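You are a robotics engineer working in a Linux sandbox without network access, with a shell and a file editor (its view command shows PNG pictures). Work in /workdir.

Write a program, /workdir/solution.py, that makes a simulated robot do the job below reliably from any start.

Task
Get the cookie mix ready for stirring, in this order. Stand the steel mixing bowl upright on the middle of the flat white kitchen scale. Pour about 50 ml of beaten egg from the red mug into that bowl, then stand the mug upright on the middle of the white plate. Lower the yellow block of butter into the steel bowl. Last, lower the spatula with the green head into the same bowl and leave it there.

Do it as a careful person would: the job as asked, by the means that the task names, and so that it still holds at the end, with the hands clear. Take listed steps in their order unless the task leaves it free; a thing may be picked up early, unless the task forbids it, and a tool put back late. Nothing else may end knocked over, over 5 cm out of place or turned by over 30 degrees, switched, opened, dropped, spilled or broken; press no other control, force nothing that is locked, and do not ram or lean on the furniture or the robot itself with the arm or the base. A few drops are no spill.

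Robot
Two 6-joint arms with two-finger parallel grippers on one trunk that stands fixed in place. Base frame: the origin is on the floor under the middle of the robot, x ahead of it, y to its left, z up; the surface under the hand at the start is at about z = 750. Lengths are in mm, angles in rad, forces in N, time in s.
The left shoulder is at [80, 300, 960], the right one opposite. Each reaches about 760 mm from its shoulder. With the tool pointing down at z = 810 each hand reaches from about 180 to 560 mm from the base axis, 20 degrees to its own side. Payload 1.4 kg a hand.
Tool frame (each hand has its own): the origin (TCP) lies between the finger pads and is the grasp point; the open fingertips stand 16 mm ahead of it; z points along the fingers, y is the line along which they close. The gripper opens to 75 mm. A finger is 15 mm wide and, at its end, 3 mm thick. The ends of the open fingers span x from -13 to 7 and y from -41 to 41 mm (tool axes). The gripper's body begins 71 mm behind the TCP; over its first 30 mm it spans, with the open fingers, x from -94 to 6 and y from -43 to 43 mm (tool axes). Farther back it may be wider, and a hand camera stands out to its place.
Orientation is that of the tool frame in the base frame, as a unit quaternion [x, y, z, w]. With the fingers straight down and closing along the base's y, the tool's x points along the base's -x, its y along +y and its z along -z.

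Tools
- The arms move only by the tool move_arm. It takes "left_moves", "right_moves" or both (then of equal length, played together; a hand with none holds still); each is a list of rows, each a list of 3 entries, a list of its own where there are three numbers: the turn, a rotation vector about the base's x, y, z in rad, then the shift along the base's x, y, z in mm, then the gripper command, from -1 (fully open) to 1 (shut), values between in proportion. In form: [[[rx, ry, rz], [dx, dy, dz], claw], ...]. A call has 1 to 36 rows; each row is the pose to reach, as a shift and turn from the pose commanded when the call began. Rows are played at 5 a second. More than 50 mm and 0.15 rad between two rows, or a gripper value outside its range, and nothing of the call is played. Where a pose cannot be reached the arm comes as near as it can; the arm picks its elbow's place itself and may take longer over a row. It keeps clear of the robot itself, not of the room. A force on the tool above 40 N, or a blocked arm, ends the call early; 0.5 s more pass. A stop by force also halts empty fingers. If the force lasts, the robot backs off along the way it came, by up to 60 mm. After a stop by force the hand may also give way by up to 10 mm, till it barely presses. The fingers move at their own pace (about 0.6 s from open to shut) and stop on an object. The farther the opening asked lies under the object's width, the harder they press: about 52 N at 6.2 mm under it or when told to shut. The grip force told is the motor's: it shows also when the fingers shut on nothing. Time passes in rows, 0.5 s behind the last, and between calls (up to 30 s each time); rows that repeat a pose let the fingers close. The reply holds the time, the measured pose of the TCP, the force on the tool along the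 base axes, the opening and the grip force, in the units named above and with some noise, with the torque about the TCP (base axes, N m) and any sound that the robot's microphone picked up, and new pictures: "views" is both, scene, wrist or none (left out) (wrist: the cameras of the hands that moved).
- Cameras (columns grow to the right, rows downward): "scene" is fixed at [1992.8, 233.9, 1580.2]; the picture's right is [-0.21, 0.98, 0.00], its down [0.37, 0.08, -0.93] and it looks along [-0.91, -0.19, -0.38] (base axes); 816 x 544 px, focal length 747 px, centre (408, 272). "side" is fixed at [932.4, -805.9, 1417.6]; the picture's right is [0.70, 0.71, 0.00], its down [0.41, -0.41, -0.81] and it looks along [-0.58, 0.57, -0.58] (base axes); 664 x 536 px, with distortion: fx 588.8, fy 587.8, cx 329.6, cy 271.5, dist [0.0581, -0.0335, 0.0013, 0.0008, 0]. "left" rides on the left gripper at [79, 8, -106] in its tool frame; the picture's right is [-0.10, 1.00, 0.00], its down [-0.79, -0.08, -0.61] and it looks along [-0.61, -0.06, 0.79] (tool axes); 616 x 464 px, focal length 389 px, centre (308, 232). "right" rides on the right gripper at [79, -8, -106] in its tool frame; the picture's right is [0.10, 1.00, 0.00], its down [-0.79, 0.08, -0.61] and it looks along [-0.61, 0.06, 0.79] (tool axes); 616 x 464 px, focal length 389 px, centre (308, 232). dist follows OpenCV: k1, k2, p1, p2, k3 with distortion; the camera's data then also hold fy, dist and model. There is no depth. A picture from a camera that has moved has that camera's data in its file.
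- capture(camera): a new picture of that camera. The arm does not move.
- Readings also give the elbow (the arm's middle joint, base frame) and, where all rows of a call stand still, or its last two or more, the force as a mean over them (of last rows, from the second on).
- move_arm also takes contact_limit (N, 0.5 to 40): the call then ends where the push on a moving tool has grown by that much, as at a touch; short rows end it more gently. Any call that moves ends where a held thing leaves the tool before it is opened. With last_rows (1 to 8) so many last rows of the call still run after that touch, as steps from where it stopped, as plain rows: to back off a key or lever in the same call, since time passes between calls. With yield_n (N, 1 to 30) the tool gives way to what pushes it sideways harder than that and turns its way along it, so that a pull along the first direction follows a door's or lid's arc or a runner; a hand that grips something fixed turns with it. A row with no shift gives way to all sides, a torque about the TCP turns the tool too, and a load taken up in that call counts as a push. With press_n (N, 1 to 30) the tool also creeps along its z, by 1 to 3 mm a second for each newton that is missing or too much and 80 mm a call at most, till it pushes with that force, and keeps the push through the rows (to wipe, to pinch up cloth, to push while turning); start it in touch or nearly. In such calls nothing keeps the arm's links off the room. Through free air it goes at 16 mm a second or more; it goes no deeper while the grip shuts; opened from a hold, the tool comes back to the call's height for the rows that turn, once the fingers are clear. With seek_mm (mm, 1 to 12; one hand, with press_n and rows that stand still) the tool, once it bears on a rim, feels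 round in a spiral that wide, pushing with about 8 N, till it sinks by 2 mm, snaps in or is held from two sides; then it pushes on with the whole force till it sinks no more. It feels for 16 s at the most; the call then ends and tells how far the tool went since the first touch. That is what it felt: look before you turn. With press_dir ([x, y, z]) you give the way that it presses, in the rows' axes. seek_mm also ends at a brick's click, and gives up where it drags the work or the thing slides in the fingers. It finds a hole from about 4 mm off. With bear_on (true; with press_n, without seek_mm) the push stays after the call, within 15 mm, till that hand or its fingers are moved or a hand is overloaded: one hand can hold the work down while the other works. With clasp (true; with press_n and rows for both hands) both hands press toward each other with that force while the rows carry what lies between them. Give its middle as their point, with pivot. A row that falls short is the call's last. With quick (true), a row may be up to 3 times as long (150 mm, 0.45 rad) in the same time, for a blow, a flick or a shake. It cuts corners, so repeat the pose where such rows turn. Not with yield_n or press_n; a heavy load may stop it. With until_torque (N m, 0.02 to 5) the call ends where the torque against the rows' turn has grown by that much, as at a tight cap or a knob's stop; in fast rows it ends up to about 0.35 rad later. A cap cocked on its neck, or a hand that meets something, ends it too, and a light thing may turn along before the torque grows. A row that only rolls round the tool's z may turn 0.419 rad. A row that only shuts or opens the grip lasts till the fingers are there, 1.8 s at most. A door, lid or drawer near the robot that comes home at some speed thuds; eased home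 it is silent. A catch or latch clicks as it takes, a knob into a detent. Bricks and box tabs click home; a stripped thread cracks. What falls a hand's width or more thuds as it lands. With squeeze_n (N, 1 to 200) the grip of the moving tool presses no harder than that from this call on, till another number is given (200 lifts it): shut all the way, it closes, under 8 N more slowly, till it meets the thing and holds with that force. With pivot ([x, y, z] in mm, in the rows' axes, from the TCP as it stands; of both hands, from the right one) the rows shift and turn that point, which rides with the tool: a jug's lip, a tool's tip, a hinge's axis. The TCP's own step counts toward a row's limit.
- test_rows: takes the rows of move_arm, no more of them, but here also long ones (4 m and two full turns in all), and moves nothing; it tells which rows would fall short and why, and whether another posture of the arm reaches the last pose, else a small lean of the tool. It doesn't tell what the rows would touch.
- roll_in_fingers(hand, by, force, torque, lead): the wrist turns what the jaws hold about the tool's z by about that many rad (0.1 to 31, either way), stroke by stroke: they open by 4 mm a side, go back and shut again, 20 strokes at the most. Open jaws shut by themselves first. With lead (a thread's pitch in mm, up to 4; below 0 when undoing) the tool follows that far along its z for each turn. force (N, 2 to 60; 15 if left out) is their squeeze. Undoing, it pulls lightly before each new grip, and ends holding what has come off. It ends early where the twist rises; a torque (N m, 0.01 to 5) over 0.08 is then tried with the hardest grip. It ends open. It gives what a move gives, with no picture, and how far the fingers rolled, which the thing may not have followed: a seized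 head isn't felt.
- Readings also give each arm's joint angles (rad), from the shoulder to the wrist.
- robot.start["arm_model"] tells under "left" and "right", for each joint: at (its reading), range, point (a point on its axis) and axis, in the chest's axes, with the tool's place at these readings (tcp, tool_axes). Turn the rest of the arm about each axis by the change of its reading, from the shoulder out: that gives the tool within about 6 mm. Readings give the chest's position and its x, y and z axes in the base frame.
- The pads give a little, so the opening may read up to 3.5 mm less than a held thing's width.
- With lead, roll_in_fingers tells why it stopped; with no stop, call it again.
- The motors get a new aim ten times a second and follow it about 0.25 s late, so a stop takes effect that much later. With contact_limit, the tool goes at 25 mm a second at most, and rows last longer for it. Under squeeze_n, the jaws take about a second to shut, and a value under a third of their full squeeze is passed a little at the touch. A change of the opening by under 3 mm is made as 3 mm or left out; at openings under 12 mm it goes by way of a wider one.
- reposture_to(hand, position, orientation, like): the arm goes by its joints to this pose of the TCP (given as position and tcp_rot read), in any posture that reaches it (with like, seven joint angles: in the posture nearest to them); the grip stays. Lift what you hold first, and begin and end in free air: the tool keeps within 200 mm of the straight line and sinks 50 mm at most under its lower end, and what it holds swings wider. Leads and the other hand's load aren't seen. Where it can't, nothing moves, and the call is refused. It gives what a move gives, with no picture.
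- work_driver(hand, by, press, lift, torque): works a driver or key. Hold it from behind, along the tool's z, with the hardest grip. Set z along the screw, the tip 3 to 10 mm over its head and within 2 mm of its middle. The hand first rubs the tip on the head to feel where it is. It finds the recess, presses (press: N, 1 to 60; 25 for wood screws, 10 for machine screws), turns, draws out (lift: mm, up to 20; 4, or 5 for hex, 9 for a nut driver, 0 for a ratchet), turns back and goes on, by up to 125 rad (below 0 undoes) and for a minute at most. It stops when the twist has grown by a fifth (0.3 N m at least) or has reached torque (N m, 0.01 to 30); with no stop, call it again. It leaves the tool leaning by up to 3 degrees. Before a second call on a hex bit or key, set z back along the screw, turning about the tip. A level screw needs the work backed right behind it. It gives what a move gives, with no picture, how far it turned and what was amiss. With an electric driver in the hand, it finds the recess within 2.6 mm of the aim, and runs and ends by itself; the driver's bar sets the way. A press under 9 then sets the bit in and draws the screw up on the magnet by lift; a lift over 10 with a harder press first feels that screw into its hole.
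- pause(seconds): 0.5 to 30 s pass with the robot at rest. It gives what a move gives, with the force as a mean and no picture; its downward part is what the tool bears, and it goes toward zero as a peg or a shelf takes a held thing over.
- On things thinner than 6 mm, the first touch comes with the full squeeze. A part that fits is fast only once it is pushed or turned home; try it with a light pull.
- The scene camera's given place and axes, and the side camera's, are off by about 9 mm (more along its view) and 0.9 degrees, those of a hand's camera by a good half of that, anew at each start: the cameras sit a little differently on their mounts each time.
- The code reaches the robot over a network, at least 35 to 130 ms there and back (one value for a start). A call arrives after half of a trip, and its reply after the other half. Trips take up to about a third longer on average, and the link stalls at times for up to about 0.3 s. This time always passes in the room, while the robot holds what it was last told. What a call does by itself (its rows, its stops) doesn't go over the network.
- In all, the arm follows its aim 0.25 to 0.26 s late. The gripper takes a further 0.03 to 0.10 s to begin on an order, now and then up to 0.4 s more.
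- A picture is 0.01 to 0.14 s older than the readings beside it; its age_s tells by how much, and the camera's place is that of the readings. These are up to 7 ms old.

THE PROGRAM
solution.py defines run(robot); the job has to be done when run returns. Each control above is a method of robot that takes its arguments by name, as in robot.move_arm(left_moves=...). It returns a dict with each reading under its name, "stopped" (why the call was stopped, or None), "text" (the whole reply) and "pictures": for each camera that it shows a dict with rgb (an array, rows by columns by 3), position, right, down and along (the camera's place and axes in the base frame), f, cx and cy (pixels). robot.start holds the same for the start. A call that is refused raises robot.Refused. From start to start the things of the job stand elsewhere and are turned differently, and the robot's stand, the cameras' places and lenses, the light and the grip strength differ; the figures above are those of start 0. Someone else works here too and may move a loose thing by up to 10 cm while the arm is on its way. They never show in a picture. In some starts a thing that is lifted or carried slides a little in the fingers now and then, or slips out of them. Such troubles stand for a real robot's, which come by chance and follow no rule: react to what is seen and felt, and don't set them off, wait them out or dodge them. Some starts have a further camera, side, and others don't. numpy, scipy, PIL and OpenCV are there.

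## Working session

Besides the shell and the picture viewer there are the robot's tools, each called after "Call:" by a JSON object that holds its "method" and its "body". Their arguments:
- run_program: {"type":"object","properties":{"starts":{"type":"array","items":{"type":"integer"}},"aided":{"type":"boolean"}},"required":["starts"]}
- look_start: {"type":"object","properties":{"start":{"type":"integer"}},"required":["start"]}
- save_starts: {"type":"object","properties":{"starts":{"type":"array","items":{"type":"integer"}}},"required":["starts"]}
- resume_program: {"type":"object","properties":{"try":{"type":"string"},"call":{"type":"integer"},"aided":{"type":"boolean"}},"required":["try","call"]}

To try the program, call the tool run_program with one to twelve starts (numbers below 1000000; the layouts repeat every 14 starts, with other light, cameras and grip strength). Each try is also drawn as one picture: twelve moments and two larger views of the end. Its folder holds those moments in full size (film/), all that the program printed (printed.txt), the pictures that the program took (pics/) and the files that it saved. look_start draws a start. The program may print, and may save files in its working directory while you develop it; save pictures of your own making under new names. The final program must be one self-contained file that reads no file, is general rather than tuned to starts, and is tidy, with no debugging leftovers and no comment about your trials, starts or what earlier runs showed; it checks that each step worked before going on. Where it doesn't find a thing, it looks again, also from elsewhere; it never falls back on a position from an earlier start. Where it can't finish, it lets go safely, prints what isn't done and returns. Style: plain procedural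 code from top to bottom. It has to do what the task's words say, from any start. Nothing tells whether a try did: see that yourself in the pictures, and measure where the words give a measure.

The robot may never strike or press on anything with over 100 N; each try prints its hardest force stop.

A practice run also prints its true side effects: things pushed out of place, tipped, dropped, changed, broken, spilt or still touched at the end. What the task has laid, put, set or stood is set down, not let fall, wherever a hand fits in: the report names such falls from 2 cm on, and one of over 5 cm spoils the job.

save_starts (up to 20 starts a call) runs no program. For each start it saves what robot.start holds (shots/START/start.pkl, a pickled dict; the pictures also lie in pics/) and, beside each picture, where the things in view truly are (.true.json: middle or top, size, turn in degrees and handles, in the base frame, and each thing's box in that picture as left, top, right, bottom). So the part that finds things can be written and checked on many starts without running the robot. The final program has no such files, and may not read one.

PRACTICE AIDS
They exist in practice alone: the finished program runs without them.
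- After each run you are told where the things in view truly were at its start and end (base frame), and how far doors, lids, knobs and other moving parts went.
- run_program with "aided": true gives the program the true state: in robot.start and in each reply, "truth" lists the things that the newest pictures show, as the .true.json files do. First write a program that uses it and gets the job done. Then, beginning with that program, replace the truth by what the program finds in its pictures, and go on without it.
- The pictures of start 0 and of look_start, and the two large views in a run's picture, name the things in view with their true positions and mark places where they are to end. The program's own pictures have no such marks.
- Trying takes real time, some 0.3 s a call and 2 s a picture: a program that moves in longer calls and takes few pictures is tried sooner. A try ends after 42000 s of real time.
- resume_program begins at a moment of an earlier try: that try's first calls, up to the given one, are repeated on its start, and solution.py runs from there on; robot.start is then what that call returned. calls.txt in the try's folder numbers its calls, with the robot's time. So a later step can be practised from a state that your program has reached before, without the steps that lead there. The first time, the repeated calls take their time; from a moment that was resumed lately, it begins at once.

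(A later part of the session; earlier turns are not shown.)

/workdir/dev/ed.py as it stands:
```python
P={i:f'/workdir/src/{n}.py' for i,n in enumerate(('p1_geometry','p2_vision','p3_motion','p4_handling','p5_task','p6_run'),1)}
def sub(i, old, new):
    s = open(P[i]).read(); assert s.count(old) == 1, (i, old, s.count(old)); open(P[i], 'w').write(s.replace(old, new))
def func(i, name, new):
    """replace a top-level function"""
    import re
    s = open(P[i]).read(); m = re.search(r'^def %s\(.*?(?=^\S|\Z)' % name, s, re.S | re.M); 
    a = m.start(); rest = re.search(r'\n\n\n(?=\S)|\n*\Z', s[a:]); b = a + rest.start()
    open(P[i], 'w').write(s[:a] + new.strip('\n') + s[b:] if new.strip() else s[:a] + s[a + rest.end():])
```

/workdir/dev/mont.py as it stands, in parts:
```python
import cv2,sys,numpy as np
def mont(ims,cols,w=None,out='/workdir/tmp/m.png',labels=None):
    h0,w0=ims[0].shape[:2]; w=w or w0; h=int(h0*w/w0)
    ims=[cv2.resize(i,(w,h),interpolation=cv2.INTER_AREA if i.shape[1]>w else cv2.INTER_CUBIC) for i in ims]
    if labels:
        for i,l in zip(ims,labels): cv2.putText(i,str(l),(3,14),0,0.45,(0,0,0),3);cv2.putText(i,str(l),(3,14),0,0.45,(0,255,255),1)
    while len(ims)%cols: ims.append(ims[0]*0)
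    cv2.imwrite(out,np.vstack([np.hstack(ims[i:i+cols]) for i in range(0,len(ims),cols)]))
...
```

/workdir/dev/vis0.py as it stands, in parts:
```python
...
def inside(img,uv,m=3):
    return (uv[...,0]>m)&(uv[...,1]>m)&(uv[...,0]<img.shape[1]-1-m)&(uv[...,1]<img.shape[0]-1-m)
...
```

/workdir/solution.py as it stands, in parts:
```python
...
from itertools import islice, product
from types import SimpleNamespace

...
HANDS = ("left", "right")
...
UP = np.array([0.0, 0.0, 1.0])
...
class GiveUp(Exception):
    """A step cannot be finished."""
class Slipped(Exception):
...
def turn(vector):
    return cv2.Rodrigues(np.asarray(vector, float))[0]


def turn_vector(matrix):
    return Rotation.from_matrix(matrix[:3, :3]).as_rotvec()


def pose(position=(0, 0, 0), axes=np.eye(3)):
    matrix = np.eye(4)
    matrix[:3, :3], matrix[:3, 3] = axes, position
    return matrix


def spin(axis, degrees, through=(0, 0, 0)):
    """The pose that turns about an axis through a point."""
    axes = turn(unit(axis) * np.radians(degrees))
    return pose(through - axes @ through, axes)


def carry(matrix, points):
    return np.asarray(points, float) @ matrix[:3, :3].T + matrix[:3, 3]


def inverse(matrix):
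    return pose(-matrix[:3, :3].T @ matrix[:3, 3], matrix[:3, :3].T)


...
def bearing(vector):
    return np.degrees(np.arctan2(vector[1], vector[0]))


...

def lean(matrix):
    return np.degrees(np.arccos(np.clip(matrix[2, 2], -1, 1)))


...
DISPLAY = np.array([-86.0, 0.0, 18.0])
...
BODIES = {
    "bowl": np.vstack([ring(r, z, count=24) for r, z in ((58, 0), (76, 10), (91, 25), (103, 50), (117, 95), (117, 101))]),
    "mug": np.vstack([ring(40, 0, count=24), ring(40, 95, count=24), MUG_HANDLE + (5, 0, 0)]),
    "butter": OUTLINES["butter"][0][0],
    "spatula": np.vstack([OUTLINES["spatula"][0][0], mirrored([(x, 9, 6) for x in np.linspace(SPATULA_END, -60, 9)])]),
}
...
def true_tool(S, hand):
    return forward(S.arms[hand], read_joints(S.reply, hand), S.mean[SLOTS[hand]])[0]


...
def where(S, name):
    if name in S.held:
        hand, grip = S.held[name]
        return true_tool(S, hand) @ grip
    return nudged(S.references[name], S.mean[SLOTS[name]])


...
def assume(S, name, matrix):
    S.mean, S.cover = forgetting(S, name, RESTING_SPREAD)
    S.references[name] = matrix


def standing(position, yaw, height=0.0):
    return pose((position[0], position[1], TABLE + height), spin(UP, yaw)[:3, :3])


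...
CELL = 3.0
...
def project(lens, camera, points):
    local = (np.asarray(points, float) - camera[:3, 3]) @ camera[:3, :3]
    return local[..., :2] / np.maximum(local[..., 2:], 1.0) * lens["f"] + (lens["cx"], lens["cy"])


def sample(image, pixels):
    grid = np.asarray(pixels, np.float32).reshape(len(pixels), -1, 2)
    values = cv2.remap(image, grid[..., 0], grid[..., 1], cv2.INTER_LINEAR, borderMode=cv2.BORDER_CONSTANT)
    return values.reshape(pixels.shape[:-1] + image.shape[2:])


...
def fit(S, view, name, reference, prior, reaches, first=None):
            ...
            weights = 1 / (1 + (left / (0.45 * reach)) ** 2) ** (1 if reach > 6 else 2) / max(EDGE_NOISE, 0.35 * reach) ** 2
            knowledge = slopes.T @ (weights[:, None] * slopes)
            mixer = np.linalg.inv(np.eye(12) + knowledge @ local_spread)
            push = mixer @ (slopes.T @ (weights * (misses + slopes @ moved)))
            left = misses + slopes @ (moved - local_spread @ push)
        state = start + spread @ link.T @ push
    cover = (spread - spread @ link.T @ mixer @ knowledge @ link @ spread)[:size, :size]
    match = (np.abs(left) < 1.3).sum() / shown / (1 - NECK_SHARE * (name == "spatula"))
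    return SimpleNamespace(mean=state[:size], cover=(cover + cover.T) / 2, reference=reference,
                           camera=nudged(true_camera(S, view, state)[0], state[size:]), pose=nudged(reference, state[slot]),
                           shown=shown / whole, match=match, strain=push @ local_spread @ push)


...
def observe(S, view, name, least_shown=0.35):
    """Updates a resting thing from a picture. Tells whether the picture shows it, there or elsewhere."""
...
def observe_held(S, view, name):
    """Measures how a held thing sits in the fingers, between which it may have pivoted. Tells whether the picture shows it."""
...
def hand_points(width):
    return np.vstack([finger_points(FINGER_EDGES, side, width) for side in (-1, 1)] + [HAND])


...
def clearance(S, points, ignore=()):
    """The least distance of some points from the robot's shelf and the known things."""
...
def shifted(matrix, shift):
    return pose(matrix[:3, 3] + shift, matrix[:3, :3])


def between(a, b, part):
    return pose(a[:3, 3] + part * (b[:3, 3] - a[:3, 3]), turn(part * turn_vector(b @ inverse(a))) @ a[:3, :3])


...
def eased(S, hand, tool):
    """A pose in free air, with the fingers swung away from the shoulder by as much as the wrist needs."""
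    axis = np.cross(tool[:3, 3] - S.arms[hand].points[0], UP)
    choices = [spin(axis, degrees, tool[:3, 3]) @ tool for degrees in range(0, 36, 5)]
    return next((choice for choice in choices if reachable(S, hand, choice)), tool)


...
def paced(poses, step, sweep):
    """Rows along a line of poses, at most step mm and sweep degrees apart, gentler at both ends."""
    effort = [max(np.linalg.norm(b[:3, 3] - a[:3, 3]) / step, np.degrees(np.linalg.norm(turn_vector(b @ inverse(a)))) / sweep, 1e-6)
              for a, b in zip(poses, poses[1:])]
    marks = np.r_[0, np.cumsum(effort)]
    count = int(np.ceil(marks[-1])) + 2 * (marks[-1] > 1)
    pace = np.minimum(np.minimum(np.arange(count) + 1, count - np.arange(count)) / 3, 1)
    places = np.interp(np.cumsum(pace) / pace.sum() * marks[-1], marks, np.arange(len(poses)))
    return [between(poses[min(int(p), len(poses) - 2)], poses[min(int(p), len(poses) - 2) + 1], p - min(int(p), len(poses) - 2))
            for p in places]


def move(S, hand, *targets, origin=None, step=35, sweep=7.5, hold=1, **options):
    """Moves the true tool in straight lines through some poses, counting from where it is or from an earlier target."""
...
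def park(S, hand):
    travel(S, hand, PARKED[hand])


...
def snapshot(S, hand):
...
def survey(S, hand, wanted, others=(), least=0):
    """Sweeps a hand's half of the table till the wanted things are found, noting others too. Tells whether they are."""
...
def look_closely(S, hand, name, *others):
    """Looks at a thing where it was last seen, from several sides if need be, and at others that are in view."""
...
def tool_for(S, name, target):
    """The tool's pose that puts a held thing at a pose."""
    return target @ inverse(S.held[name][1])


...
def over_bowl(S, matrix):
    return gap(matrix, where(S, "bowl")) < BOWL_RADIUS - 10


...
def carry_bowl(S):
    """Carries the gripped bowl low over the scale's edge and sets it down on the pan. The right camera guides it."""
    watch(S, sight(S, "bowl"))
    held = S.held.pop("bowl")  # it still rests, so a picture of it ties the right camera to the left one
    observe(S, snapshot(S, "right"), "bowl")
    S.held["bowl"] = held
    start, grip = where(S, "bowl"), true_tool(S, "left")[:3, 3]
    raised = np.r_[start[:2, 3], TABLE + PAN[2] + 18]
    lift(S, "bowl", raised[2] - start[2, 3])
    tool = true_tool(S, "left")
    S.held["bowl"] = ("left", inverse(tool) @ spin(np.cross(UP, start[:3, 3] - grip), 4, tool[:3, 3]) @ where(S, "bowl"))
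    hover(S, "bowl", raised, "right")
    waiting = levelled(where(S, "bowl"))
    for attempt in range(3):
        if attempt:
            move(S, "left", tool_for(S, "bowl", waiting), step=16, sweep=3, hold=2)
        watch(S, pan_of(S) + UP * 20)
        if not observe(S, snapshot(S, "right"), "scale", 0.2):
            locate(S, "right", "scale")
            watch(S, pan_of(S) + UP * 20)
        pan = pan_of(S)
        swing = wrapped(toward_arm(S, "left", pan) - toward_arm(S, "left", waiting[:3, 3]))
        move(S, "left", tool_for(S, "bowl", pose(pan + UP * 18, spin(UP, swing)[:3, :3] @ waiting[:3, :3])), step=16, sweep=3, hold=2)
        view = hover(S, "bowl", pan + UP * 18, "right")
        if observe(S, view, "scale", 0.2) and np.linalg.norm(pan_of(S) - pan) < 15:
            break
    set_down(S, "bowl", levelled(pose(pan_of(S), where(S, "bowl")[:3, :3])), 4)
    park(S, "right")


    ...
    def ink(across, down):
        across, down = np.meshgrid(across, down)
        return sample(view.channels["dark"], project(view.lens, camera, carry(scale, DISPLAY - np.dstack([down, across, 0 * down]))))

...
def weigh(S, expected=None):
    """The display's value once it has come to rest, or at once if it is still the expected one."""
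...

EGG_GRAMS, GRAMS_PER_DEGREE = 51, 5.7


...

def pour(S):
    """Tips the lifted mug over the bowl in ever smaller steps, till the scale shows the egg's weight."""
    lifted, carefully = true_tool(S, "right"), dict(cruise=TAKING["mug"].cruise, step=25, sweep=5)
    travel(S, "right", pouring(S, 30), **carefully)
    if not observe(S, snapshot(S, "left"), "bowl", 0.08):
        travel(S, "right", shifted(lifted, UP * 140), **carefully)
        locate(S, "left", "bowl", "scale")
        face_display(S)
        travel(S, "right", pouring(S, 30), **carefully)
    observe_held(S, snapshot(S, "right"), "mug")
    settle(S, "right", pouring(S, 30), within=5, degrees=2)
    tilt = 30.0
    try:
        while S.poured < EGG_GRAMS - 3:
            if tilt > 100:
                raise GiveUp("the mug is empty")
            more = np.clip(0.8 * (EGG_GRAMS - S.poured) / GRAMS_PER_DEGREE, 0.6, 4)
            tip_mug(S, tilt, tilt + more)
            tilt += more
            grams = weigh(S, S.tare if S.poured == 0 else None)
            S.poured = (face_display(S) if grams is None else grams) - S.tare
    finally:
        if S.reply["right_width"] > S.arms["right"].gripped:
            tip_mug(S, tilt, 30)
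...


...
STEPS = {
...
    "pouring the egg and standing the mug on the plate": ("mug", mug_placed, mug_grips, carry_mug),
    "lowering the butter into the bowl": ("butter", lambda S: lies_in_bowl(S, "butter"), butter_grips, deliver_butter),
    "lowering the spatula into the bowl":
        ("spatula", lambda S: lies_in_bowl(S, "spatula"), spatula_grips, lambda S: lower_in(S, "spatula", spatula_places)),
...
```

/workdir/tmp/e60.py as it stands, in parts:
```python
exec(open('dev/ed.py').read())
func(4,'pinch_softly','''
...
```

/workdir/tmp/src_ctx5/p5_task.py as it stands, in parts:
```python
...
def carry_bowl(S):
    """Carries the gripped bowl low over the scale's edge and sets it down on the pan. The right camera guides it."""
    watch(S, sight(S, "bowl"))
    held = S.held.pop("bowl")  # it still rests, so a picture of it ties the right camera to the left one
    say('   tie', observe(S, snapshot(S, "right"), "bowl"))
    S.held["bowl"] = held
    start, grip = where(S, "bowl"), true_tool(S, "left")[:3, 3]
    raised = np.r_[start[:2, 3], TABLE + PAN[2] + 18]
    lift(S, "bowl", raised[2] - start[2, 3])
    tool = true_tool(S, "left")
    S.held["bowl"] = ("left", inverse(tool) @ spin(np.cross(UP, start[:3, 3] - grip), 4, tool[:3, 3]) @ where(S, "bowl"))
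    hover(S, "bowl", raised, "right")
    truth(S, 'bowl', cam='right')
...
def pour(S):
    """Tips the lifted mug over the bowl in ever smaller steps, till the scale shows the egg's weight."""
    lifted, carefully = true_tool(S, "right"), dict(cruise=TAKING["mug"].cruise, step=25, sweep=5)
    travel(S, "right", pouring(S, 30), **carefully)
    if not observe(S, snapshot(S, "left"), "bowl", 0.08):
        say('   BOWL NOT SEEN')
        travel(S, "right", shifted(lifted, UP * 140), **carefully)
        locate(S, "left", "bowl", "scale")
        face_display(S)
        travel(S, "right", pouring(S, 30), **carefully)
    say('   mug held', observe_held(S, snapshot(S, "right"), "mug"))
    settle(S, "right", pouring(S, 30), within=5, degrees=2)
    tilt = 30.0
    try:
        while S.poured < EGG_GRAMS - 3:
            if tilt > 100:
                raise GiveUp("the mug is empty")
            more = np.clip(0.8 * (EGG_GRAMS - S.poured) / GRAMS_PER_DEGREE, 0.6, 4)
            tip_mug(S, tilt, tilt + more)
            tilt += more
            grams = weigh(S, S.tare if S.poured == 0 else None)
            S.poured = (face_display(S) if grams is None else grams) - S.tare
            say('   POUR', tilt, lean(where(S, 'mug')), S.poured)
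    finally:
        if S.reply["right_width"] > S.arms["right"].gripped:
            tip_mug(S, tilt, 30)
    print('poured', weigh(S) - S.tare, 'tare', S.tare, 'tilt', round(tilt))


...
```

```bash
cd /workdir; cat > tmp/e61.py <<'E'
exec(open('dev/ed.py').read())
sub(5,'''    say('   tie', observe(S, snapshot(S, "right"), "bowl"))''','''    observe(S, snapshot(S, "right"), "bowl")''')
sub(5,'''    say('   mug held', observe_held(S, snapshot(S, "right"), "mug"))''','''    observe_held(S, snapshot(S, "right"), "mug")''')
sub(5,'''    print('poured', weigh(S) - S.tare, 'tare', S.tare, 'tilt', round(tilt))''','''    S.poured = max(S.poured, (weigh(S) or 0) - S.tare)''')
E
python3 tmp/e61.py
cat > dev/final.py <<'E'
import glob,re,ast,collections,builtins
text=''.join(open(f).read().rstrip('\n')+'\n\n\n' for f in sorted(glob.glob('/workdir/src/p*.py')))
lines=[l for l in text.split('\n') if not re.match(r"\s*(say\(|truth\(|checkpoint\(|print\('SLIPPED')",l)]
text=re.sub(r'\n{4,}','\n\n\n','\n'.join(lines)).rstrip('\n')+'\n'
open('/workdir/solution.py','w').write(text)
tree=ast.parse(text)
loads=collections.Counter(n.id for n in ast.walk(tree) if isinstance(n,ast.Name) and isinstance(n.ctx,ast.Load))
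top=set()
for n in tree.body:
    if isinstance(n,(ast.FunctionDef,ast.ClassDef)): top.add(n.name)
    elif isinstance(n,ast.Assign): top|={x.id for t in n.targets for x in ast.walk(t) if isinstance(x,ast.Name)}
    elif isinstance(n,(ast.Import,ast.ImportFrom)): top|={(a.asname or a.name) for a in n.names}
print('unused top:',[t for t in top if not loads[t]])
for f in ast.walk(tree):
    if isinstance(f,ast.FunctionDef) and f in tree.body:
        st={n.id for n in ast.walk(f) if isinstance(n,ast.Name) and isinstance(n.ctx,ast.Store)}|{a.arg for n in ast.walk(f) if isinstance(n,ast.arguments) for a in n.args+[x for x in (n.vararg,n.kwarg) if x]}|{n.name for n in ast.walk(f) if isinstance(n,(ast.FunctionDef,ast.ExceptHandler)) and n is not f and n.name}
        ld={n.id for n in ast.walk(f) if isinstance(n,ast.Name) and isinstance(n.ctx,ast.Load)}
        if st-ld-{'_'}: print('unused in',f.name,st-ld-{'_'})
        if ld-st-top-set(dir(builtins)): print('UNDEFINED in',f.name,ld-st-top-set(dir(builtins)))
attrs=collections.Counter(n.attr for n in ast.walk(tree) if isinstance(n,ast.Attribute) and isinstance(n.ctx,ast.Load))
kws={k.arg for n in ast.walk(tree) if isinstance(n,ast.Call) and getattr(n.func,'id','')=='SimpleNamespace' for k in n.keywords if k.arg}
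print('unused fields:',[k for k in kws if not attrs[k]])
print(len(text.split('\n')),'lines; longest',max(map(len,text.split('\n'))),'; >130:',sum(len(l)>130 for l in text.split('\n')))
E
python3 dev/final.py; grep -nE "say\(|truth|checkpoint|print\(|open\(|pickle" solution.py; awk 'length>130{print NR": "length}' solution.py | tr '\n' ' '; sed -n '/^# -* the job/,$p' solution.py
```

```text
unused top: ['run']
UNDEFINED in move {'hold', 'sweep', 'origin', 'step'}
unused in mug_grips {'S'}
unused in butter_grips {'S'}
unused in spatula_grips {'S'}
unused fields: ['reference']
1548 lines; longest 144 ; >130: 13
1544:        print(f"All steps are done, with {S.poured} g of egg in the bowl.")
1546:        print(f"Stopped: {trouble}. Not done: {'; '.join(undone)}.")
463: 131 699: 135 721: 132 746: 142 756: 133 1064: 135 1124: 134 1166: 133 1170: 144 1207: 133 1216: 136 1220: 136 1410: 138 # ---------------------------------------------------------------- the job
# A step: the thing, the check that it is in place, its grips, and what is done with it once it is held.

STEPS = {
    "standing the bowl on the scale": ("bowl", bowl_placed, bowl_grips, carry_bowl),
    "pouring the egg and standing the mug on the plate": ("mug", mug_placed, mug_grips, carry_mug),
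    "lowering the butter into the bowl": ("butter", lambda S: lies_in_bowl(S, "butter"), butter_grips, deliver_butter),
    "lowering the spatula into the bowl":
        ("spatula", lambda S: lies_in_bowl(S, "spatula"), spatula_grips, lambda S: lower_in(S, "spatula", spatula_places)),
}


def look_around(S):
    """Finds all the things, each hand looking over its half of the table."""
    rows = [[[0, 0, 0], [0, 0, rise], OPEN] for rise in (30, 60, 90)]
    S.reply = S.robot.move_arm(left_moves=rows, right_moves=rows)
    for hand, wanted in (("right", ["plate", "mug"]), ("left", THINGS)):
        survey(S, hand, wanted, THINGS, 4)
        park(S, hand)
    missing = [name for name in THINGS if name not in S.references]
    if missing and not survey(S, "right", missing):
        raise GiveUp("not found: " + ", ".join(name for name in missing if name not in S.references))
    park(S, "right")


def put(S, name, placed, grips, deliver):
    """Takes a thing and delivers it, again if need be, till it is seen in its place."""
    hand = TAKING[name].hand
    for _ in range(8):
        if placed(S):
            return park(S, hand)
        if take(S, name, grips):
            S.tolerances[name] += 2.5
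            try:
                deliver(S)
            except Slipped:
                release(S, name)
                park(S, OTHER[hand])
    raise GiveUp(f"the {name} did not get to its place")


def let_go(S):
    """Puts back what is held and takes the hands away."""
    for name in list(S.held):
        try:
            put_back(S, name)
        except (Slipped, GiveUp):
            release(S, name)
    for hand in HANDS:
        with suppress(GiveUp):
            park(S, hand)


def make_room(S):
    """Moves the butter aside if the bowl is going to bar the way to it. The job goes on even if that fails."""
    try:
        put(S, "butter", butter_roomy, butter_grips, shift_butter)
    except GiveUp:
        let_go(S)


def run(robot):
    S, undone = begin(robot), list(STEPS)
    try:
        look_around(S)
        make_room(S)
        for title, step in STEPS.items():
            put(S, *step)
            undone.remove(title)
        for title in list(STEPS)[:2]:
            undone.append(title)
            S.tolerances[STEPS[title][0]] += 6
            put(S, *STEPS[title])
            undone.remove(title)
        print(f"All steps are done, with {S.poured} g of egg in the bowl.")
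    except (GiveUp, robot.Refused) as trouble:
        print(f"Stopped: {trouble}. Not done: {'; '.join(undone)}.")
        let_go(S)
```

```bash
cd /workdir; for n in 463 699 721 746 756 1064 1124 1166 1170 1207 1216 1220 1410; do sed -n "${n}p" solution.py; done
```

```text
        cv2.fillConvexPoly(face, cv2.convexHull(np.rint(carry(spin(UP, yaw), outline)[:, :2] / CELL + middle).astype(np.int32)), 1)
        rows = [[turn_vector(poses[i] @ inverse(origin)).tolist(), (poses[i][:3, 3] - origin[:3, 3]).tolist(), arm.claw] for i in part]
    effort = [max(np.linalg.norm(b[:3, 3] - a[:3, 3]) / step, np.degrees(np.linalg.norm(turn_vector(b @ inverse(a)))) / sweep, 1e-6)
        if np.linalg.norm(tool[:3, 3] - target[:3, 3]) < within and np.linalg.norm(turn_vector(tool @ inverse(target))) < np.radians(degrees):
        over = [eased(S, hand, shifted(p, UP * (cruise - p[2, 3]))) if p[2, 3] < cruise else p for p in (true_tool(S, hand), target)]
    assume(S, name, thing if base is None and over_bowl(S, thing) else standing(thing[:3, 3], bearing(thing[:3, 0]), S.supports[name]))
        move(S, "left", tool_for(S, "bowl", pose(pan + UP * 18, spin(UP, swing)[:3, :3] @ waiting[:3, :3])), step=16, sweep=3, hold=2)
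        return sample(view.channels["dark"], project(view.lens, camera, carry(scale, DISPLAY - np.dstack([down, across, 0 * down]))))
    fits = cv2.matchTemplate(ink(np.arange(-88, 89) / 2, np.arange(-52, 53) / 2), inside / inside.sum() - outside / outside.sum(), cv2.TM_CCORR)
    pouring_hand = np.vstack([carry(tool, np.vstack([hand_points(5), carry(S.held["mug"][1], BODIES["mug"][::3])])) for tool in way])
            found.append((distance * local[2] ** 1.5 / (-ray[2]) ** 0.5, pose(middle - ray * distance - axes @ arm.mount[:3, 3], axes)))
        if (points[:, 2].min() > TABLE + 60 and all(np.linalg.norm(camera - other) > 60 for other in used) and clearance(S, points) > 22
    grid = np.array([(x, y, 62) for x, y in product(np.arange(-93, 94, CELL), repeat=2) if np.hypot(x, y) < 95]) + where(S, "bowl")[:3, 3]
```

```bash
cd /workdir; cat > tmp/e62.py <<'E'
exec(open('dev/ed.py').read())
sub(2,'''        cv2.fillConvexPoly(face, cv2.convexHull(np.rint(carry(spin(UP, yaw), outline)[:, :2] / CELL + middle).astype(np.int32)), 1)
''','''        corners = np.rint(carry(spin(UP, yaw), outline)[:, :2] / CELL + middle).astype(np.int32)
        cv2.fillConvexPoly(face, cv2.convexHull(corners), 1)
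''')
sub(2,'cover=(cover + cover.T) / 2, reference=reference,\n','cover=(cover + cover.T) / 2,\n')
sub(1,'''def lean(matrix):''','''def distance_of(a, b):
    return np.linalg.norm(a[:3, 3] - b[:3, 3])


def angle_of(a, b):
    return np.degrees(np.linalg.norm(turn_vector(b @ inverse(a))))


def lean(matrix):''')
sub(3,'''        rows = [[turn_vector(poses[i] @ inverse(origin)).tolist(), (poses[i][:3, 3] - origin[:3, 3]).tolist(), arm.claw] for i in part]
''','''        rows = [[turn_vector(poses[i] @ inverse(origin)).tolist(), (poses[i][:3, 3] - origin[:3, 3]).tolist(), arm.claw]
                for i in part]
''')
sub(3,'''    effort = [max(np.linalg.norm(b[:3, 3] - a[:3, 3]) / step, np.degrees(np.linalg.norm(turn_vector(b @ inverse(a)))) / sweep, 1e-6)
              for a, b in zip(poses, poses[1:])]
''','''    effort = [max(distance_of(a, b) / step, angle_of(a, b) / sweep, 1e-6) for a, b in zip(poses, poses[1:])]
''')
sub(3,'''    return [between(poses[min(int(p), len(poses) - 2)], poses[min(int(p), len(poses) - 2) + 1], p - min(int(p), len(poses) - 2))
            for p in places]
''','''    legs = np.minimum(places.astype(int), len(poses) - 2)
    return [between(poses[leg], poses[leg + 1], place - leg) for leg, place in zip(legs, places)]
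''')
sub(3,'''np.linalg.norm(tool[:3, 3] - target[:3, 3]) < within and np.linalg.norm(turn_vector(tool @ inverse(target))) < np.radians(degrees):''','''distance_of(tool, target) < within and angle_of(tool, target) < degrees:''')
sub(3,'''        over = [eased(S, hand, shifted(p, UP * (cruise - p[2, 3]))) if p[2, 3] < cruise else p for p in (true_tool(S, hand), target)]
''','''        over = [eased(S, hand, shifted(end, UP * (cruise - end[2, 3]))) if end[2, 3] < cruise else end
                for end in (true_tool(S, hand), target)]
''')
func(3,'locate','''
def find_again(S, hand, name, *others):
    """Searches the table for a thing with each free hand in turn. Tells whether it is found."""
    for searcher in sorted(HANDS, key=lambda other: other != hand):
        if searcher not in [holder for holder, _ in S.held.values()]:
            S.references.pop(name, None)
            if searcher != hand:
                park(S, hand)
            found = survey(S, searcher, [name])
            if searcher != hand:
                park(S, searcher)
            if found and look_closely(S, hand, name, *others):
                return True
    return False


def locate(S, hand, name, *others):
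    """Makes sure where a thing is. If it is nowhere to be seen, its last place is kept as one to stay clear of."""
    last = S.references[name]
    try:
        if not (look_closely(S, hand, name, *others) or find_again(S, hand, name, *others)):
            raise GiveUp(f"the {name} was not found")
    finally:
        S.references.setdefault(name, last)
''')
sub(4,'''    assume(S, name, thing if base is None and over_bowl(S, thing) else standing(thing[:3, 3], bearing(thing[:3, 0]), S.supports[name]))
''','''    in_bowl = base is None and over_bowl(S, thing)
    assume(S, name, thing if in_bowl else standing(thing[:3, 3], bearing(thing[:3, 0]), S.supports[name]))
''')
sub(5,'''        move(S, "left", tool_for(S, "bowl", pose(pan + UP * 18, spin(UP, swing)[:3, :3] @ waiting[:3, :3])), step=16, sweep=3, hold=2)
''','''        over = pose(pan + UP * 18, spin(UP, swing)[:3, :3] @ waiting[:3, :3])
        move(S, "left", tool_for(S, "bowl", over), step=16, sweep=3, hold=2)
''')
sub(5,'''        return sample(view.channels["dark"], project(view.lens, camera, carry(scale, DISPLAY - np.dstack([down, across, 0 * down]))))
''','''        points = carry(scale, DISPLAY - np.dstack([down, across, 0 * down]))
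        return sample(view.channels["dark"], project(view.lens, camera, points))
''')
sub(5,'''    fits = cv2.matchTemplate(ink(np.arange(-88, 89) / 2, np.arange(-52, 53) / 2), inside / inside.sum() - outside / outside.sum(), cv2.TM_CCORR)
''','''    frame = inside / inside.sum() - outside / outside.sum()
    fits = cv2.matchTemplate(ink(np.arange(-88, 89) / 2, np.arange(-52, 53) / 2), frame, cv2.TM_CCORR)
''')
sub(5,'''    pouring_hand = np.vstack([carry(tool, np.vstack([hand_points(5), carry(S.held["mug"][1], BODIES["mug"][::3])])) for tool in way])
''','''    with_mug = np.vstack([hand_points(5), carry(S.held["mug"][1], BODIES["mug"][::3])])
    pouring_hand = np.vstack([carry(tool, with_mug) for tool in way])
''')
sub(5,'''            found.append((distance * local[2] ** 1.5 / (-ray[2]) ** 0.5, pose(middle - ray * distance - axes @ arm.mount[:3, 3], axes)))
''','''            coarseness = distance * local[2] ** 1.5 / (-ray[2]) ** 0.5
            found.append((coarseness, pose(middle - ray * distance - axes @ arm.mount[:3, 3], axes)))
''')
sub(5,'''for other in used) and clearance(S, points) > 22
                and apart''','''for other in used)
                and clearance(S, points) > 22 and apart''')
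sub(5,'''    grid = np.array([(x, y, 62) for x, y in product(np.arange(-93, 94, CELL), repeat=2) if np.hypot(x, y) < 95]) + where(S, "bowl")[:3, 3]
''','''    offsets = [(x, y, 62) for x, y in product(np.arange(-93, 94, CELL), repeat=2) if np.hypot(x, y) < 95]
    grid = where(S, "bowl")[:3, 3] + offsets
''')
sub(5,'''def pour(S):''','''def pour(S):''')
sub(5,'EGG_GRAMS, GRAMS_PER_DEGREE = 51, 5.7\n','EGG_GRAMS, GRAMS_PER_DEGREE = 51, 5.7  # 50 ml of beaten egg, and what a degree of the mug\'s tilt lets out\n')
sub(6,'''        for title in list(STEPS)[:2]:
''','''        for title in list(STEPS)[:2]:  # the bowl and the mug must still stand in their places
''')
E
python3 tmp/e62.py; grep -n "\.reference\b" src/*.py dev/*.py | head; python3 dev/final.py; python3 -c "
import importlib.util,time
s=importlib.util.spec_from_file_location('s','solution.py'); m=importlib.util.module_from_spec(s); s.loader.exec_module(m); print('ok')"; rm -rf __pycache__; cp solution.py tmp/final_v1.py
```

```text
unused top: ['run']
UNDEFINED in move {'sweep', 'step', 'hold', 'origin'}
unused in mug_grips {'S'}
unused in butter_grips {'S'}
unused in spatula_grips {'S'}
unused fields: []
1573 lines; longest 130 ; >130: 0
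ok
```

Call:
{"method": "run_program", "body": {"starts": [31001,31002,31003,31004,31005,31006,31007], "aided": false}}

```text
start 31001: the program ran to its end; ended at 321 s after 226 calls; force stops 0; side effects: none; picture: runs/033_start31001/film.png
truly, at the start (base frame, mm): steel mixing bowl middle [570.0, 250.0, 801.0], turned -90.0 degrees; kitchen scale pan top [398.0, 100.0, 768.0], turned -90.0 degrees; mug middle [332.0, -65.0, 797.0], turned -150.0 degrees; side plate middle [330.0, -397.0, 761.0], turned -142.0 degrees; butter middle [316.0, 302.0, 768.0], turned 106.0 degrees; silicone spatula middle [345.0, 439.0, 756.0], turned -7.0 degrees; kitchen scale middle [380.0, 100.0, 759.0], turned -90.0 degrees; lid middle [570.0, 470.0, 853.0], turned -80.0 degrees; choc spread jar middle [570.0, 470.0, 805.0], turned -80.0 degrees; kitchen scale tare button middle [294.0, 45.0, 769.0], slid to -0.0 (shut 0.0, open 2.0); wooden spoon middle [680.0, -375.0, 758.0], turned 2.0 degrees; checked tea towel middle [679.0, -107.0, 752.0], its own corners [[620.0, -295.0, 751.0], [619.0, -294.0, 753.0], [874.0, -135.0, 753.0], [875.0, -136.0, 751.0]], 51% lying open; salt drum lid middle [814.0, 355.0, 928.0], turned -65.0 degrees; salt drum middle [814.0, 355.0, 840.0], turned -65.0 degrees; baking tray middle [700.0, -565.0, 759.0], turned 0.0 degrees; teaspoon middle [350.0, 750.0, 757.0], turned -90.0 degrees
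truly, at the end (base frame, mm): steel mixing bowl middle [397.0, 95.0, 819.0], turned -109.0 degrees; kitchen scale pan top [398.0, 100.0, 768.0], turned -90.0 degrees; mug middle [316.0, -396.0, 802.0], turned 176.0 degrees; side plate middle [330.0, -397.0, 761.0], turned -142.0 degrees; butter middle [376.0, 66.0, 821.0], turned 140.0 degrees; silicone spatula middle [377.0, 163.0, 854.0], turned -37.0 degrees; lid middle [570.0, 470.0, 853.0], turned -80.0 degrees; choc spread jar middle [570.0, 470.0, 805.0], turned -80.0 degrees; teaspoon middle [350.0, 750.0, 757.0], turned -90.0 degrees; kitchen scale middle [380.0, 100.0, 759.0], turned -90.0 degrees; kitchen scale tare button middle [294.0, 45.0, 769.0], slid to -0.0 (shut 0.0, open 2.0); wooden spoon middle [680.0, -375.0, 758.0], turned 2.0 degrees
truly, parts that move: kitchen scale tare button slides from 0 (shut) to 2 (open) mm: -0 at the start, -0 to -0 on the way, -0 at the end
All steps are done, with 49 g of egg in the bowl.

start 31002: the program ran to its end; ended at 179 s after 114 calls; force stops 0; side effects: none; picture: runs/033_start31002/film.png
truly, at the start (base frame, mm): steel mixing bowl middle [570.0, 150.0, 801.0], turned -90.0 degrees; kitchen scale pan top [398.0, 0.0, 768.0], turned -90.0 degrees; mug middle [377.0, -185.0, 797.0], turned -150.0 degrees; side plate middle [323.0, -427.0, 761.0], turned -21.0 degrees; butter middle [391.0, 177.0, 768.0], turned -98.0 degrees; silicone spatula middle [380.0, 300.0, 756.0], turned 0.0 degrees; lid middle [570.0, 370.0, 853.0], turned -80.0 degrees; choc spread jar middle [570.0, 370.0, 805.0], turned -80.0 degrees; kitchen scale tare button middle [294.0, -55.0, 769.0], slid to -0.0 (shut 0.0, open 2.0); kitchen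 scale middle [380.0, 0.0, 759.0], turned -90.0 degrees; checked tea towel middle [679.0, -207.0, 752.0], its own corners [[620.0, -395.0, 751.0], [619.0, -394.0, 753.0], [874.0, -235.0, 753.0], [875.0, -236.0, 751.0]], 51% lying open; teaspoon middle [350.0, 650.0, 757.0], turned -90.0 degrees; wooden spoon middle [680.0, -475.0, 758.0], turned 2.0 degrees; salt drum middle [814.0, 255.0, 840.0], turned -65.0 degrees
truly, at the end (base frame, mm): steel mixing bowl middle [389.0, -9.0, 819.0], turned -98.0 degrees; kitchen scale pan top [398.0, 0.0, 768.0], turned -90.0 degrees; mug middle [379.0, -176.0, 797.0], turned -161.0 degrees; side plate middle [323.0, -427.0, 761.0], turned -21.0 degrees; butter middle [391.0, 177.0, 768.0], turned -98.0 degrees; silicone spatula middle [380.0, 300.0, 756.0], turned 0.0 degrees; lid middle [570.0, 370.0, 853.0], turned -80.0 degrees; teaspoon middle [350.0, 650.0, 757.0], turned -90.0 degrees; choc spread jar middle [570.0, 370.0, 805.0], turned -80.0 degrees; kitchen scale tare button middle [294.0, -55.0, 769.0], slid to -0.0 (shut 0.0, open 2.0)
truly, parts that move: kitchen scale tare button slides from 0 (shut) to 2 (open) mm: -0 at the start, -0 to -0 on the way, -0 at the end; dial turns from 0 (shut) to 355 (open) degrees: 0 at the start, 0 to 0 on the way, 0 at the end
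Stopped: the scale's display cannot be read. Not done: pouring the egg and standing the mug on the plate; lowering the butter into the bowl; lowering the spatula into the bowl.

start 31003: the program ran to its end; ended at 381 s after 266 calls; force stops 0; side effects: none; picture: runs/033_start31003/film.png
truly, at the start (base frame, mm): steel mixing bowl middle [620.0, 250.0, 801.0], turned -90.0 degrees; kitchen scale pan top [448.0, 100.0, 768.0], turned -90.0 degrees; mug middle [420.0, -77.0, 797.0], turned 25.0 degrees; side plate middle [383.0, -336.0, 761.0], turned 72.0 degrees; butter middle [415.0, 324.0, 768.0], turned 64.0 degrees; silicone spatula middle [451.0, 519.0, 756.0], turned 57.0 degrees; kitchen scale middle [430.0, 100.0, 759.0], turned -90.0 degrees; lid middle [620.0, 470.0, 853.0], turned -80.0 degrees; kitchen scale tare button middle [344.0, 45.0, 769.0], slid to -0.0 (shut 0.0, open 2.0); choc spread jar middle [620.0, 470.0, 805.0], turned -80.0 degrees; wooden spoon middle [730.0, -375.0, 758.0], turned 2.0 degrees; checked tea towel middle [729.0, -107.0, 752.0], its own corners [[670.0, -295.0, 751.0], [669.0, -294.0, 753.0], [924.0, -135.0, 753.0], [925.0, -136.0, 751.0]], 51% lying open; teaspoon middle [400.0, 750.0, 757.0], turned -90.0 degrees
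truly, at the end (base frame, mm): steel mixing bowl middle [442.0, 94.0, 819.0], turned -108.0 degrees; kitchen scale pan top [448.0, 100.0, 768.0], turned -90.0 degrees; mug middle [402.0, -343.0, 802.0], turned -20.0 degrees; side plate middle [383.0, -336.0, 761.0], turned 72.0 degrees; butter middle [453.0, 128.0, 820.0], turned -19.0 degrees; silicone spatula middle [377.0, 88.0, 856.0], turned -30.0 degrees; lid middle [620.0, 470.0, 853.0], turned -80.0 degrees; choc spread jar middle [620.0, 470.0, 805.0], turned -80.0 degrees; teaspoon middle [400.0, 750.0, 757.0], turned -90.0 degrees; kitchen scale middle [430.0, 100.0, 759.0], turned -90.0 degrees; kitchen scale tare button middle [344.0, 45.0, 769.0], slid to -0.0 (shut 0.0, open 2.0)
truly, parts that move: kitchen scale tare button slides from 0 (shut) to 2 (open) mm: -0 at the start, -0 to -0 on the way, -0 at the end; dial turns from 0 (shut) to 355 (open) degrees: 0 at the start, 0 to 0 on the way, 0 at the end
All steps are done, with 51 g of egg in the bowl.

start 31004: the program ran to its end; ended at 339 s after 236 calls; force stops 0; side effects: none; picture: runs/033_start31004/film.png
truly, at the start (base frame, mm): steel mixing bowl middle [570.0, 200.0, 801.0], turned -90.0 degrees; kitchen scale pan top [398.0, 50.0, 768.0], turned -90.0 degrees; mug middle [355.0, -148.0, 797.0], turned 147.0 degrees; side plate middle [349.0, -408.0, 761.0], turned -158.0 degrees; butter middle [260.0, 254.0, 768.0], turned 22.0 degrees; silicone spatula middle [405.0, 423.0, 756.0], turned -91.0 degrees; lid middle [570.0, 420.0, 853.0], turned -80.0 degrees; choc spread jar middle [570.0, 420.0, 805.0], turned -80.0 degrees; kitchen scale middle [380.0, 50.0, 759.0], turned -90.0 degrees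; kitchen scale tare button middle [294.0, -5.0, 769.0], slid to -0.0 (shut 0.0, open 2.0); checked tea towel middle [679.0, -157.0, 752.0], its own corners [[620.0, -345.0, 751.0], [619.0, -344.0, 753.0], [874.0, -185.0, 753.0], [875.0, -186.0, 751.0]], 51% lying open; wooden spoon middle [680.0, -425.0, 758.0], turned 2.0 degrees; teaspoon middle [350.0, 700.0, 757.0], turned -90.0 degrees; salt drum lid middle [814.0, 305.0, 928.0], turned -65.0 degrees; salt drum middle [814.0, 305.0, 840.0], turned -65.0 degrees
truly, at the end (base frame, mm): steel mixing bowl middle [400.0, 47.0, 819.0], turned -109.0 degrees; kitchen scale pan top [398.0, 50.0, 768.0], turned -90.0 degrees; mug middle [337.0, -399.0, 802.0], turned 149.0 degrees; side plate middle [349.0, -408.0, 761.0], turned -158.0 degrees; butter middle [378.0, 17.0, 818.0], turned -41.0 degrees; silicone spatula middle [471.0, 38.0, 857.0], turned 140.0 degrees; lid middle [570.0, 420.0, 853.0], turned -80.0 degrees; choc spread jar middle [570.0, 420.0, 805.0], turned -80.0 degrees; teaspoon middle [350.0, 700.0, 757.0], turned -90.0 degrees; kitchen scale middle [380.0, 50.0, 759.0], turned -90.0 degrees; wooden spoon middle [680.0, -425.0, 758.0], turned 2.0 degrees
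truly, parts that move: kitchen scale tare button slides from 0 (shut) to 2 (open) mm: -0 at the start, -0 to -0 on the way, -0 at the end; dial turns from 0 (shut) to 355 (open) degrees: 0 at the start, 0 to 0 on the way, 0 at the end
All steps are done, with 52 g of egg in the bowl.

start 31005: the program ran to its end; ended at 353 s after 254 calls; force stops 0; side effects: none; picture: runs/033_start31005/film.png
truly, at the start (base frame, mm): steel mixing bowl middle [520.0, 200.0, 801.0], turned -90.0 degrees; kitchen scale pan top [348.0, 50.0, 768.0], turned -90.0 degrees; mug middle [299.0, -165.0, 797.0], turned -106.0 degrees; side plate middle [302.0, -405.0, 761.0], turned 118.0 degrees; butter middle [308.0, 226.0, 768.0], turned 13.0 degrees; silicone spatula middle [349.0, 452.0, 756.0], turned 52.0 degrees; lid middle [520.0, 420.0, 853.0], turned -80.0 degrees; choc spread jar middle [520.0, 420.0, 805.0], turned -80.0 degrees; kitchen scale middle [330.0, 50.0, 759.0], turned -90.0 degrees; checked tea towel middle [629.0, -157.0, 752.0], its own corners [[570.0, -345.0, 751.0], [569.0, -344.0, 753.0], [824.0, -185.0, 753.0], [825.0, -186.0, 751.0]], 51% lying open; wooden spoon middle [630.0, -425.0, 758.0], turned 2.0 degrees; kitchen scale tare button middle [244.0, -5.0, 769.0], slid to -0.0 (shut 0.0, open 2.0); salt drum lid middle [764.0, 305.0, 928.0], turned -65.0 degrees; salt drum middle [764.0, 305.0, 840.0], turned -65.0 degrees; teaspoon middle [300.0, 700.0, 757.0], turned -90.0 degrees; tablespoon middle [760.0, -356.0, 754.0], turned -174.0 degrees
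truly, at the end (base frame, mm): steel mixing bowl middle [348.0, 48.0, 819.0], turned -112.0 degrees; kitchen scale pan top [348.0, 50.0, 768.0], turned -90.0 degrees; mug middle [287.0, -398.0, 802.0], turned 160.0 degrees; side plate middle [302.0, -405.0, 761.0], turned 118.0 degrees; butter middle [365.0, 74.0, 821.0], turned -41.0 degrees; silicone spatula middle [274.0, 58.0, 859.0], turned -40.0 degrees; lid middle [520.0, 420.0, 853.0], turned -80.0 degrees; choc spread jar middle [520.0, 420.0, 805.0], turned -80.0 degrees; teaspoon middle [300.0, 700.0, 757.0], turned -90.0 degrees; wooden spoon middle [630.0, -425.0, 758.0], turned 2.0 degrees; kitchen scale middle [330.0, 50.0, 759.0], turned -90.0 degrees
truly, parts that move: kitchen scale tare button slides from 0 (shut) to 2 (open) mm: -0 at the start, -0 to -0 on the way, -0 at the end; dial turns from 0 (shut) to 355 (open) degrees: 0 at the start, 0 to 0 on the way, 0 at the end
All steps are done, with 52 g of egg in the bowl.

start 31006: the program ran to its end; ended at 335 s after 234 calls; force stops 0; side effects: none; picture: runs/033_start31006/film.png
truly, at the start (base frame, mm): steel mixing bowl middle [570.0, 200.0, 801.0], turned -90.0 degrees; kitchen scale pan top [398.0, 50.0, 768.0], turned -90.0 degrees; mug middle [404.0, -110.0, 797.0], turned 23.0 degrees; side plate middle [391.0, -365.0, 761.0], turned 179.0 degrees; butter middle [374.0, 238.0, 768.0], turned 76.0 degrees; silicone spatula middle [309.0, 457.0, 756.0], turned 138.0 degrees; lid middle [570.0, 420.0, 853.0], turned -80.0 degrees; choc spread jar middle [570.0, 420.0, 805.0], turned -80.0 degrees; kitchen scale middle [380.0, 50.0, 759.0], turned -90.0 degrees; kitchen scale tare button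 middle [294.0, -5.0, 769.0], slid to -0.0 (shut 0.0, open 2.0); checked tea towel middle [679.0, -157.0, 752.0], its own corners [[620.0, -345.0, 751.0], [619.0, -344.0, 753.0], [874.0, -185.0, 753.0], [875.0, -186.0, 751.0]], 51% lying open; wooden spoon middle [680.0, -425.0, 758.0], turned 2.0 degrees; teaspoon middle [350.0, 700.0, 757.0], turned -90.0 degrees; salt drum middle [814.0, 305.0, 840.0], turned -65.0 degrees
truly, at the end (base frame, mm): steel mixing bowl middle [396.0, 46.0, 819.0], turned -109.0 degrees; kitchen scale pan top [398.0, 50.0, 768.0], turned -90.0 degrees; mug middle [413.0, -368.0, 802.0], turned -15.0 degrees; side plate middle [391.0, -365.0, 761.0], turned 179.0 degrees; butter middle [378.0, 15.0, 821.0], turned 141.0 degrees; silicone spatula middle [468.0, 31.0, 858.0], turned 140.0 degrees; lid middle [570.0, 420.0, 853.0], turned -80.0 degrees; choc spread jar middle [570.0, 420.0, 805.0], turned -80.0 degrees; teaspoon middle [350.0, 700.0, 757.0], turned -90.0 degrees; kitchen scale middle [380.0, 50.0, 759.0], turned -90.0 degrees
truly, parts that move: kitchen scale tare button slides from 0 (shut) to 2 (open) mm: -0 at the start, -0 to -0 on the way, -0 at the end
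All steps are done, with 49 g of egg in the bowl.

start 31007: the program ran to its end; ended at 345 s after 244 calls; force stops 0; side effects: none; picture: runs/033_start31007/film.png
truly, at the start (base frame, mm): steel mixing bowl middle [520.0, 150.0, 801.0], turned -90.0 degrees; kitchen scale pan top [348.0, 0.0, 768.0], turned -90.0 degrees; mug middle [314.0, -207.0, 797.0], turned -69.0 degrees; side plate middle [291.0, -425.0, 761.0], turned -73.0 degrees; butter middle [314.0, 177.0, 768.0], turned 150.0 degrees; silicone spatula middle [288.0, 361.0, 756.0], turned 156.0 degrees; lid middle [520.0, 370.0, 853.0], turned -80.0 degrees; choc spread jar middle [520.0, 370.0, 805.0], turned -80.0 degrees; checked tea towel middle [629.0, -207.0, 752.0], its own corners [[570.0, -395.0, 751.0], [569.0, -394.0, 753.0], [824.0, -235.0, 753.0], [825.0, -236.0, 751.0]], 51% lying open; kitchen scale tare button middle [244.0, -55.0, 769.0], slid to -0.0 (shut 0.0, open 2.0); kitchen scale middle [330.0, 0.0, 759.0], turned -90.0 degrees; wooden spoon middle [630.0, -475.0, 758.0], turned 2.0 degrees; teaspoon middle [300.0, 650.0, 757.0], turned -90.0 degrees; salt drum middle [764.0, 255.0, 840.0], turned -65.0 degrees; tablespoon middle [760.0, -406.0, 754.0], turned -174.0 degrees
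truly, at the end (base frame, mm): steel mixing bowl middle [345.0, -3.0, 819.0], turned -112.0 degrees; kitchen scale pan top [348.0, 0.0, 768.0], turned -90.0 degrees; mug middle [307.0, -431.0, 802.0], turned -31.0 degrees; side plate middle [291.0, -425.0, 761.0], turned -73.0 degrees; butter middle [374.0, 25.0, 819.0], turned 139.0 degrees; silicone spatula middle [359.0, -81.0, 860.0], turned 130.0 degrees; lid middle [520.0, 370.0, 853.0], turned -80.0 degrees; choc spread jar middle [520.0, 370.0, 805.0], turned -80.0 degrees; teaspoon middle [300.0, 650.0, 757.0], turned -90.0 degrees; wooden spoon middle [630.0, -475.0, 758.0], turned 2.0 degrees; kitchen scale tare button middle [244.0, -55.0, 769.0], slid to -0.0 (shut 0.0, open 2.0)
truly, parts that move: kitchen scale tare button slides from 0 (shut) to 2 (open) mm: -0 at the start, -0 to -0 on the way, -0 at the end; dial turns from 0 (shut) to 355 (open) degrees: 0 at the start, 0 to 0 on the way, 0 at the end
All steps are done, with 51 g of egg in the bowl.
```

```bash
cd /workdir; ls runs/033_start31002/pics | grep png | tr '\n' ' '; sed -n '60,120p' runs/033_start31002/calls.txt | awk '{printf "%s:%s ", $1, substr($4,1,4)}'; cat > tmp/mp.py <<'E'
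# mp.py cols width file...
import sys,cv2,numpy as np
cols,w=int(sys.argv[1]),int(sys.argv[2]); ims=[]
for f in sys.argv[3:]:
    im=cv2.imread(f); im=cv2.resize(im,(w,int(w*0.753)),interpolation=cv2.INTER_AREA); cv2.putText(im,'/'.join(f.split('/')[-3::2])[4:],(3,14),0,0.45,(0,255,255),1); ims.append(im)
while len(ims)%cols: ims.append(0*ims[0])
cv2.imwrite('/workdir/tmp/m.png',np.vstack([np.hstack(ims[i:i+cols]) for i in range(0,len(ims),cols)]))
E
```

```text
000_left.png 000_right.png 000_scene.png 000_side.png 003_right.png 006_right.png 008_right.png 011_right.png 013_right.png 017_left.png 020_left.png 022_left.png 025_left.png 031_left.png 034_left.png 037_left.png 043_right.png 045_right.png 048_right.png 050_right.png 052_right.png 055_right.png 057_right.png 059_right.png 072_left.png 075_left.png 080_left.png 086_right.png 089_right.png 091_right.png 093_right.png 095_right.png 098_right.png 109_left.png 112_right.png 115_right.png 117_right.png 119_right.png 125_left.png 127_left.png 130_left.png 132_left.png 60:capt 61:move 62:move 63:move 64:move 65:capt 66:move 67:move 68:move 69:move 70:capt 71:move 72:capt 73:move 74:capt 75:move 76:capt 77:move 78:capt 79:move 80:capt 81:move 82:move 83:move 84:move 85:move 86:move 87:move 88:move 89:capt 90:move 91:move 92:capt 93:move 94:capt 95:move 96:capt 97:move 98:capt 99:move 100:move 101:move 102:paus 103:capt 104:paus 105:capt 106:paus 107:capt 108:paus 109:capt 110:move 111:move 112:move 113:move 114:move 
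```

```bash
cd /workdir; p=runs/033_start31002/pics; python3 tmp/mp.py 3 500 $p/057_right.png $p/059_right.png $p/072_left.png $p/075_left.png $p/080_left.png $p/109_left.png $p/125_left.png $p/132_left.png $p/119_right.png
```

```text
(no output)
```

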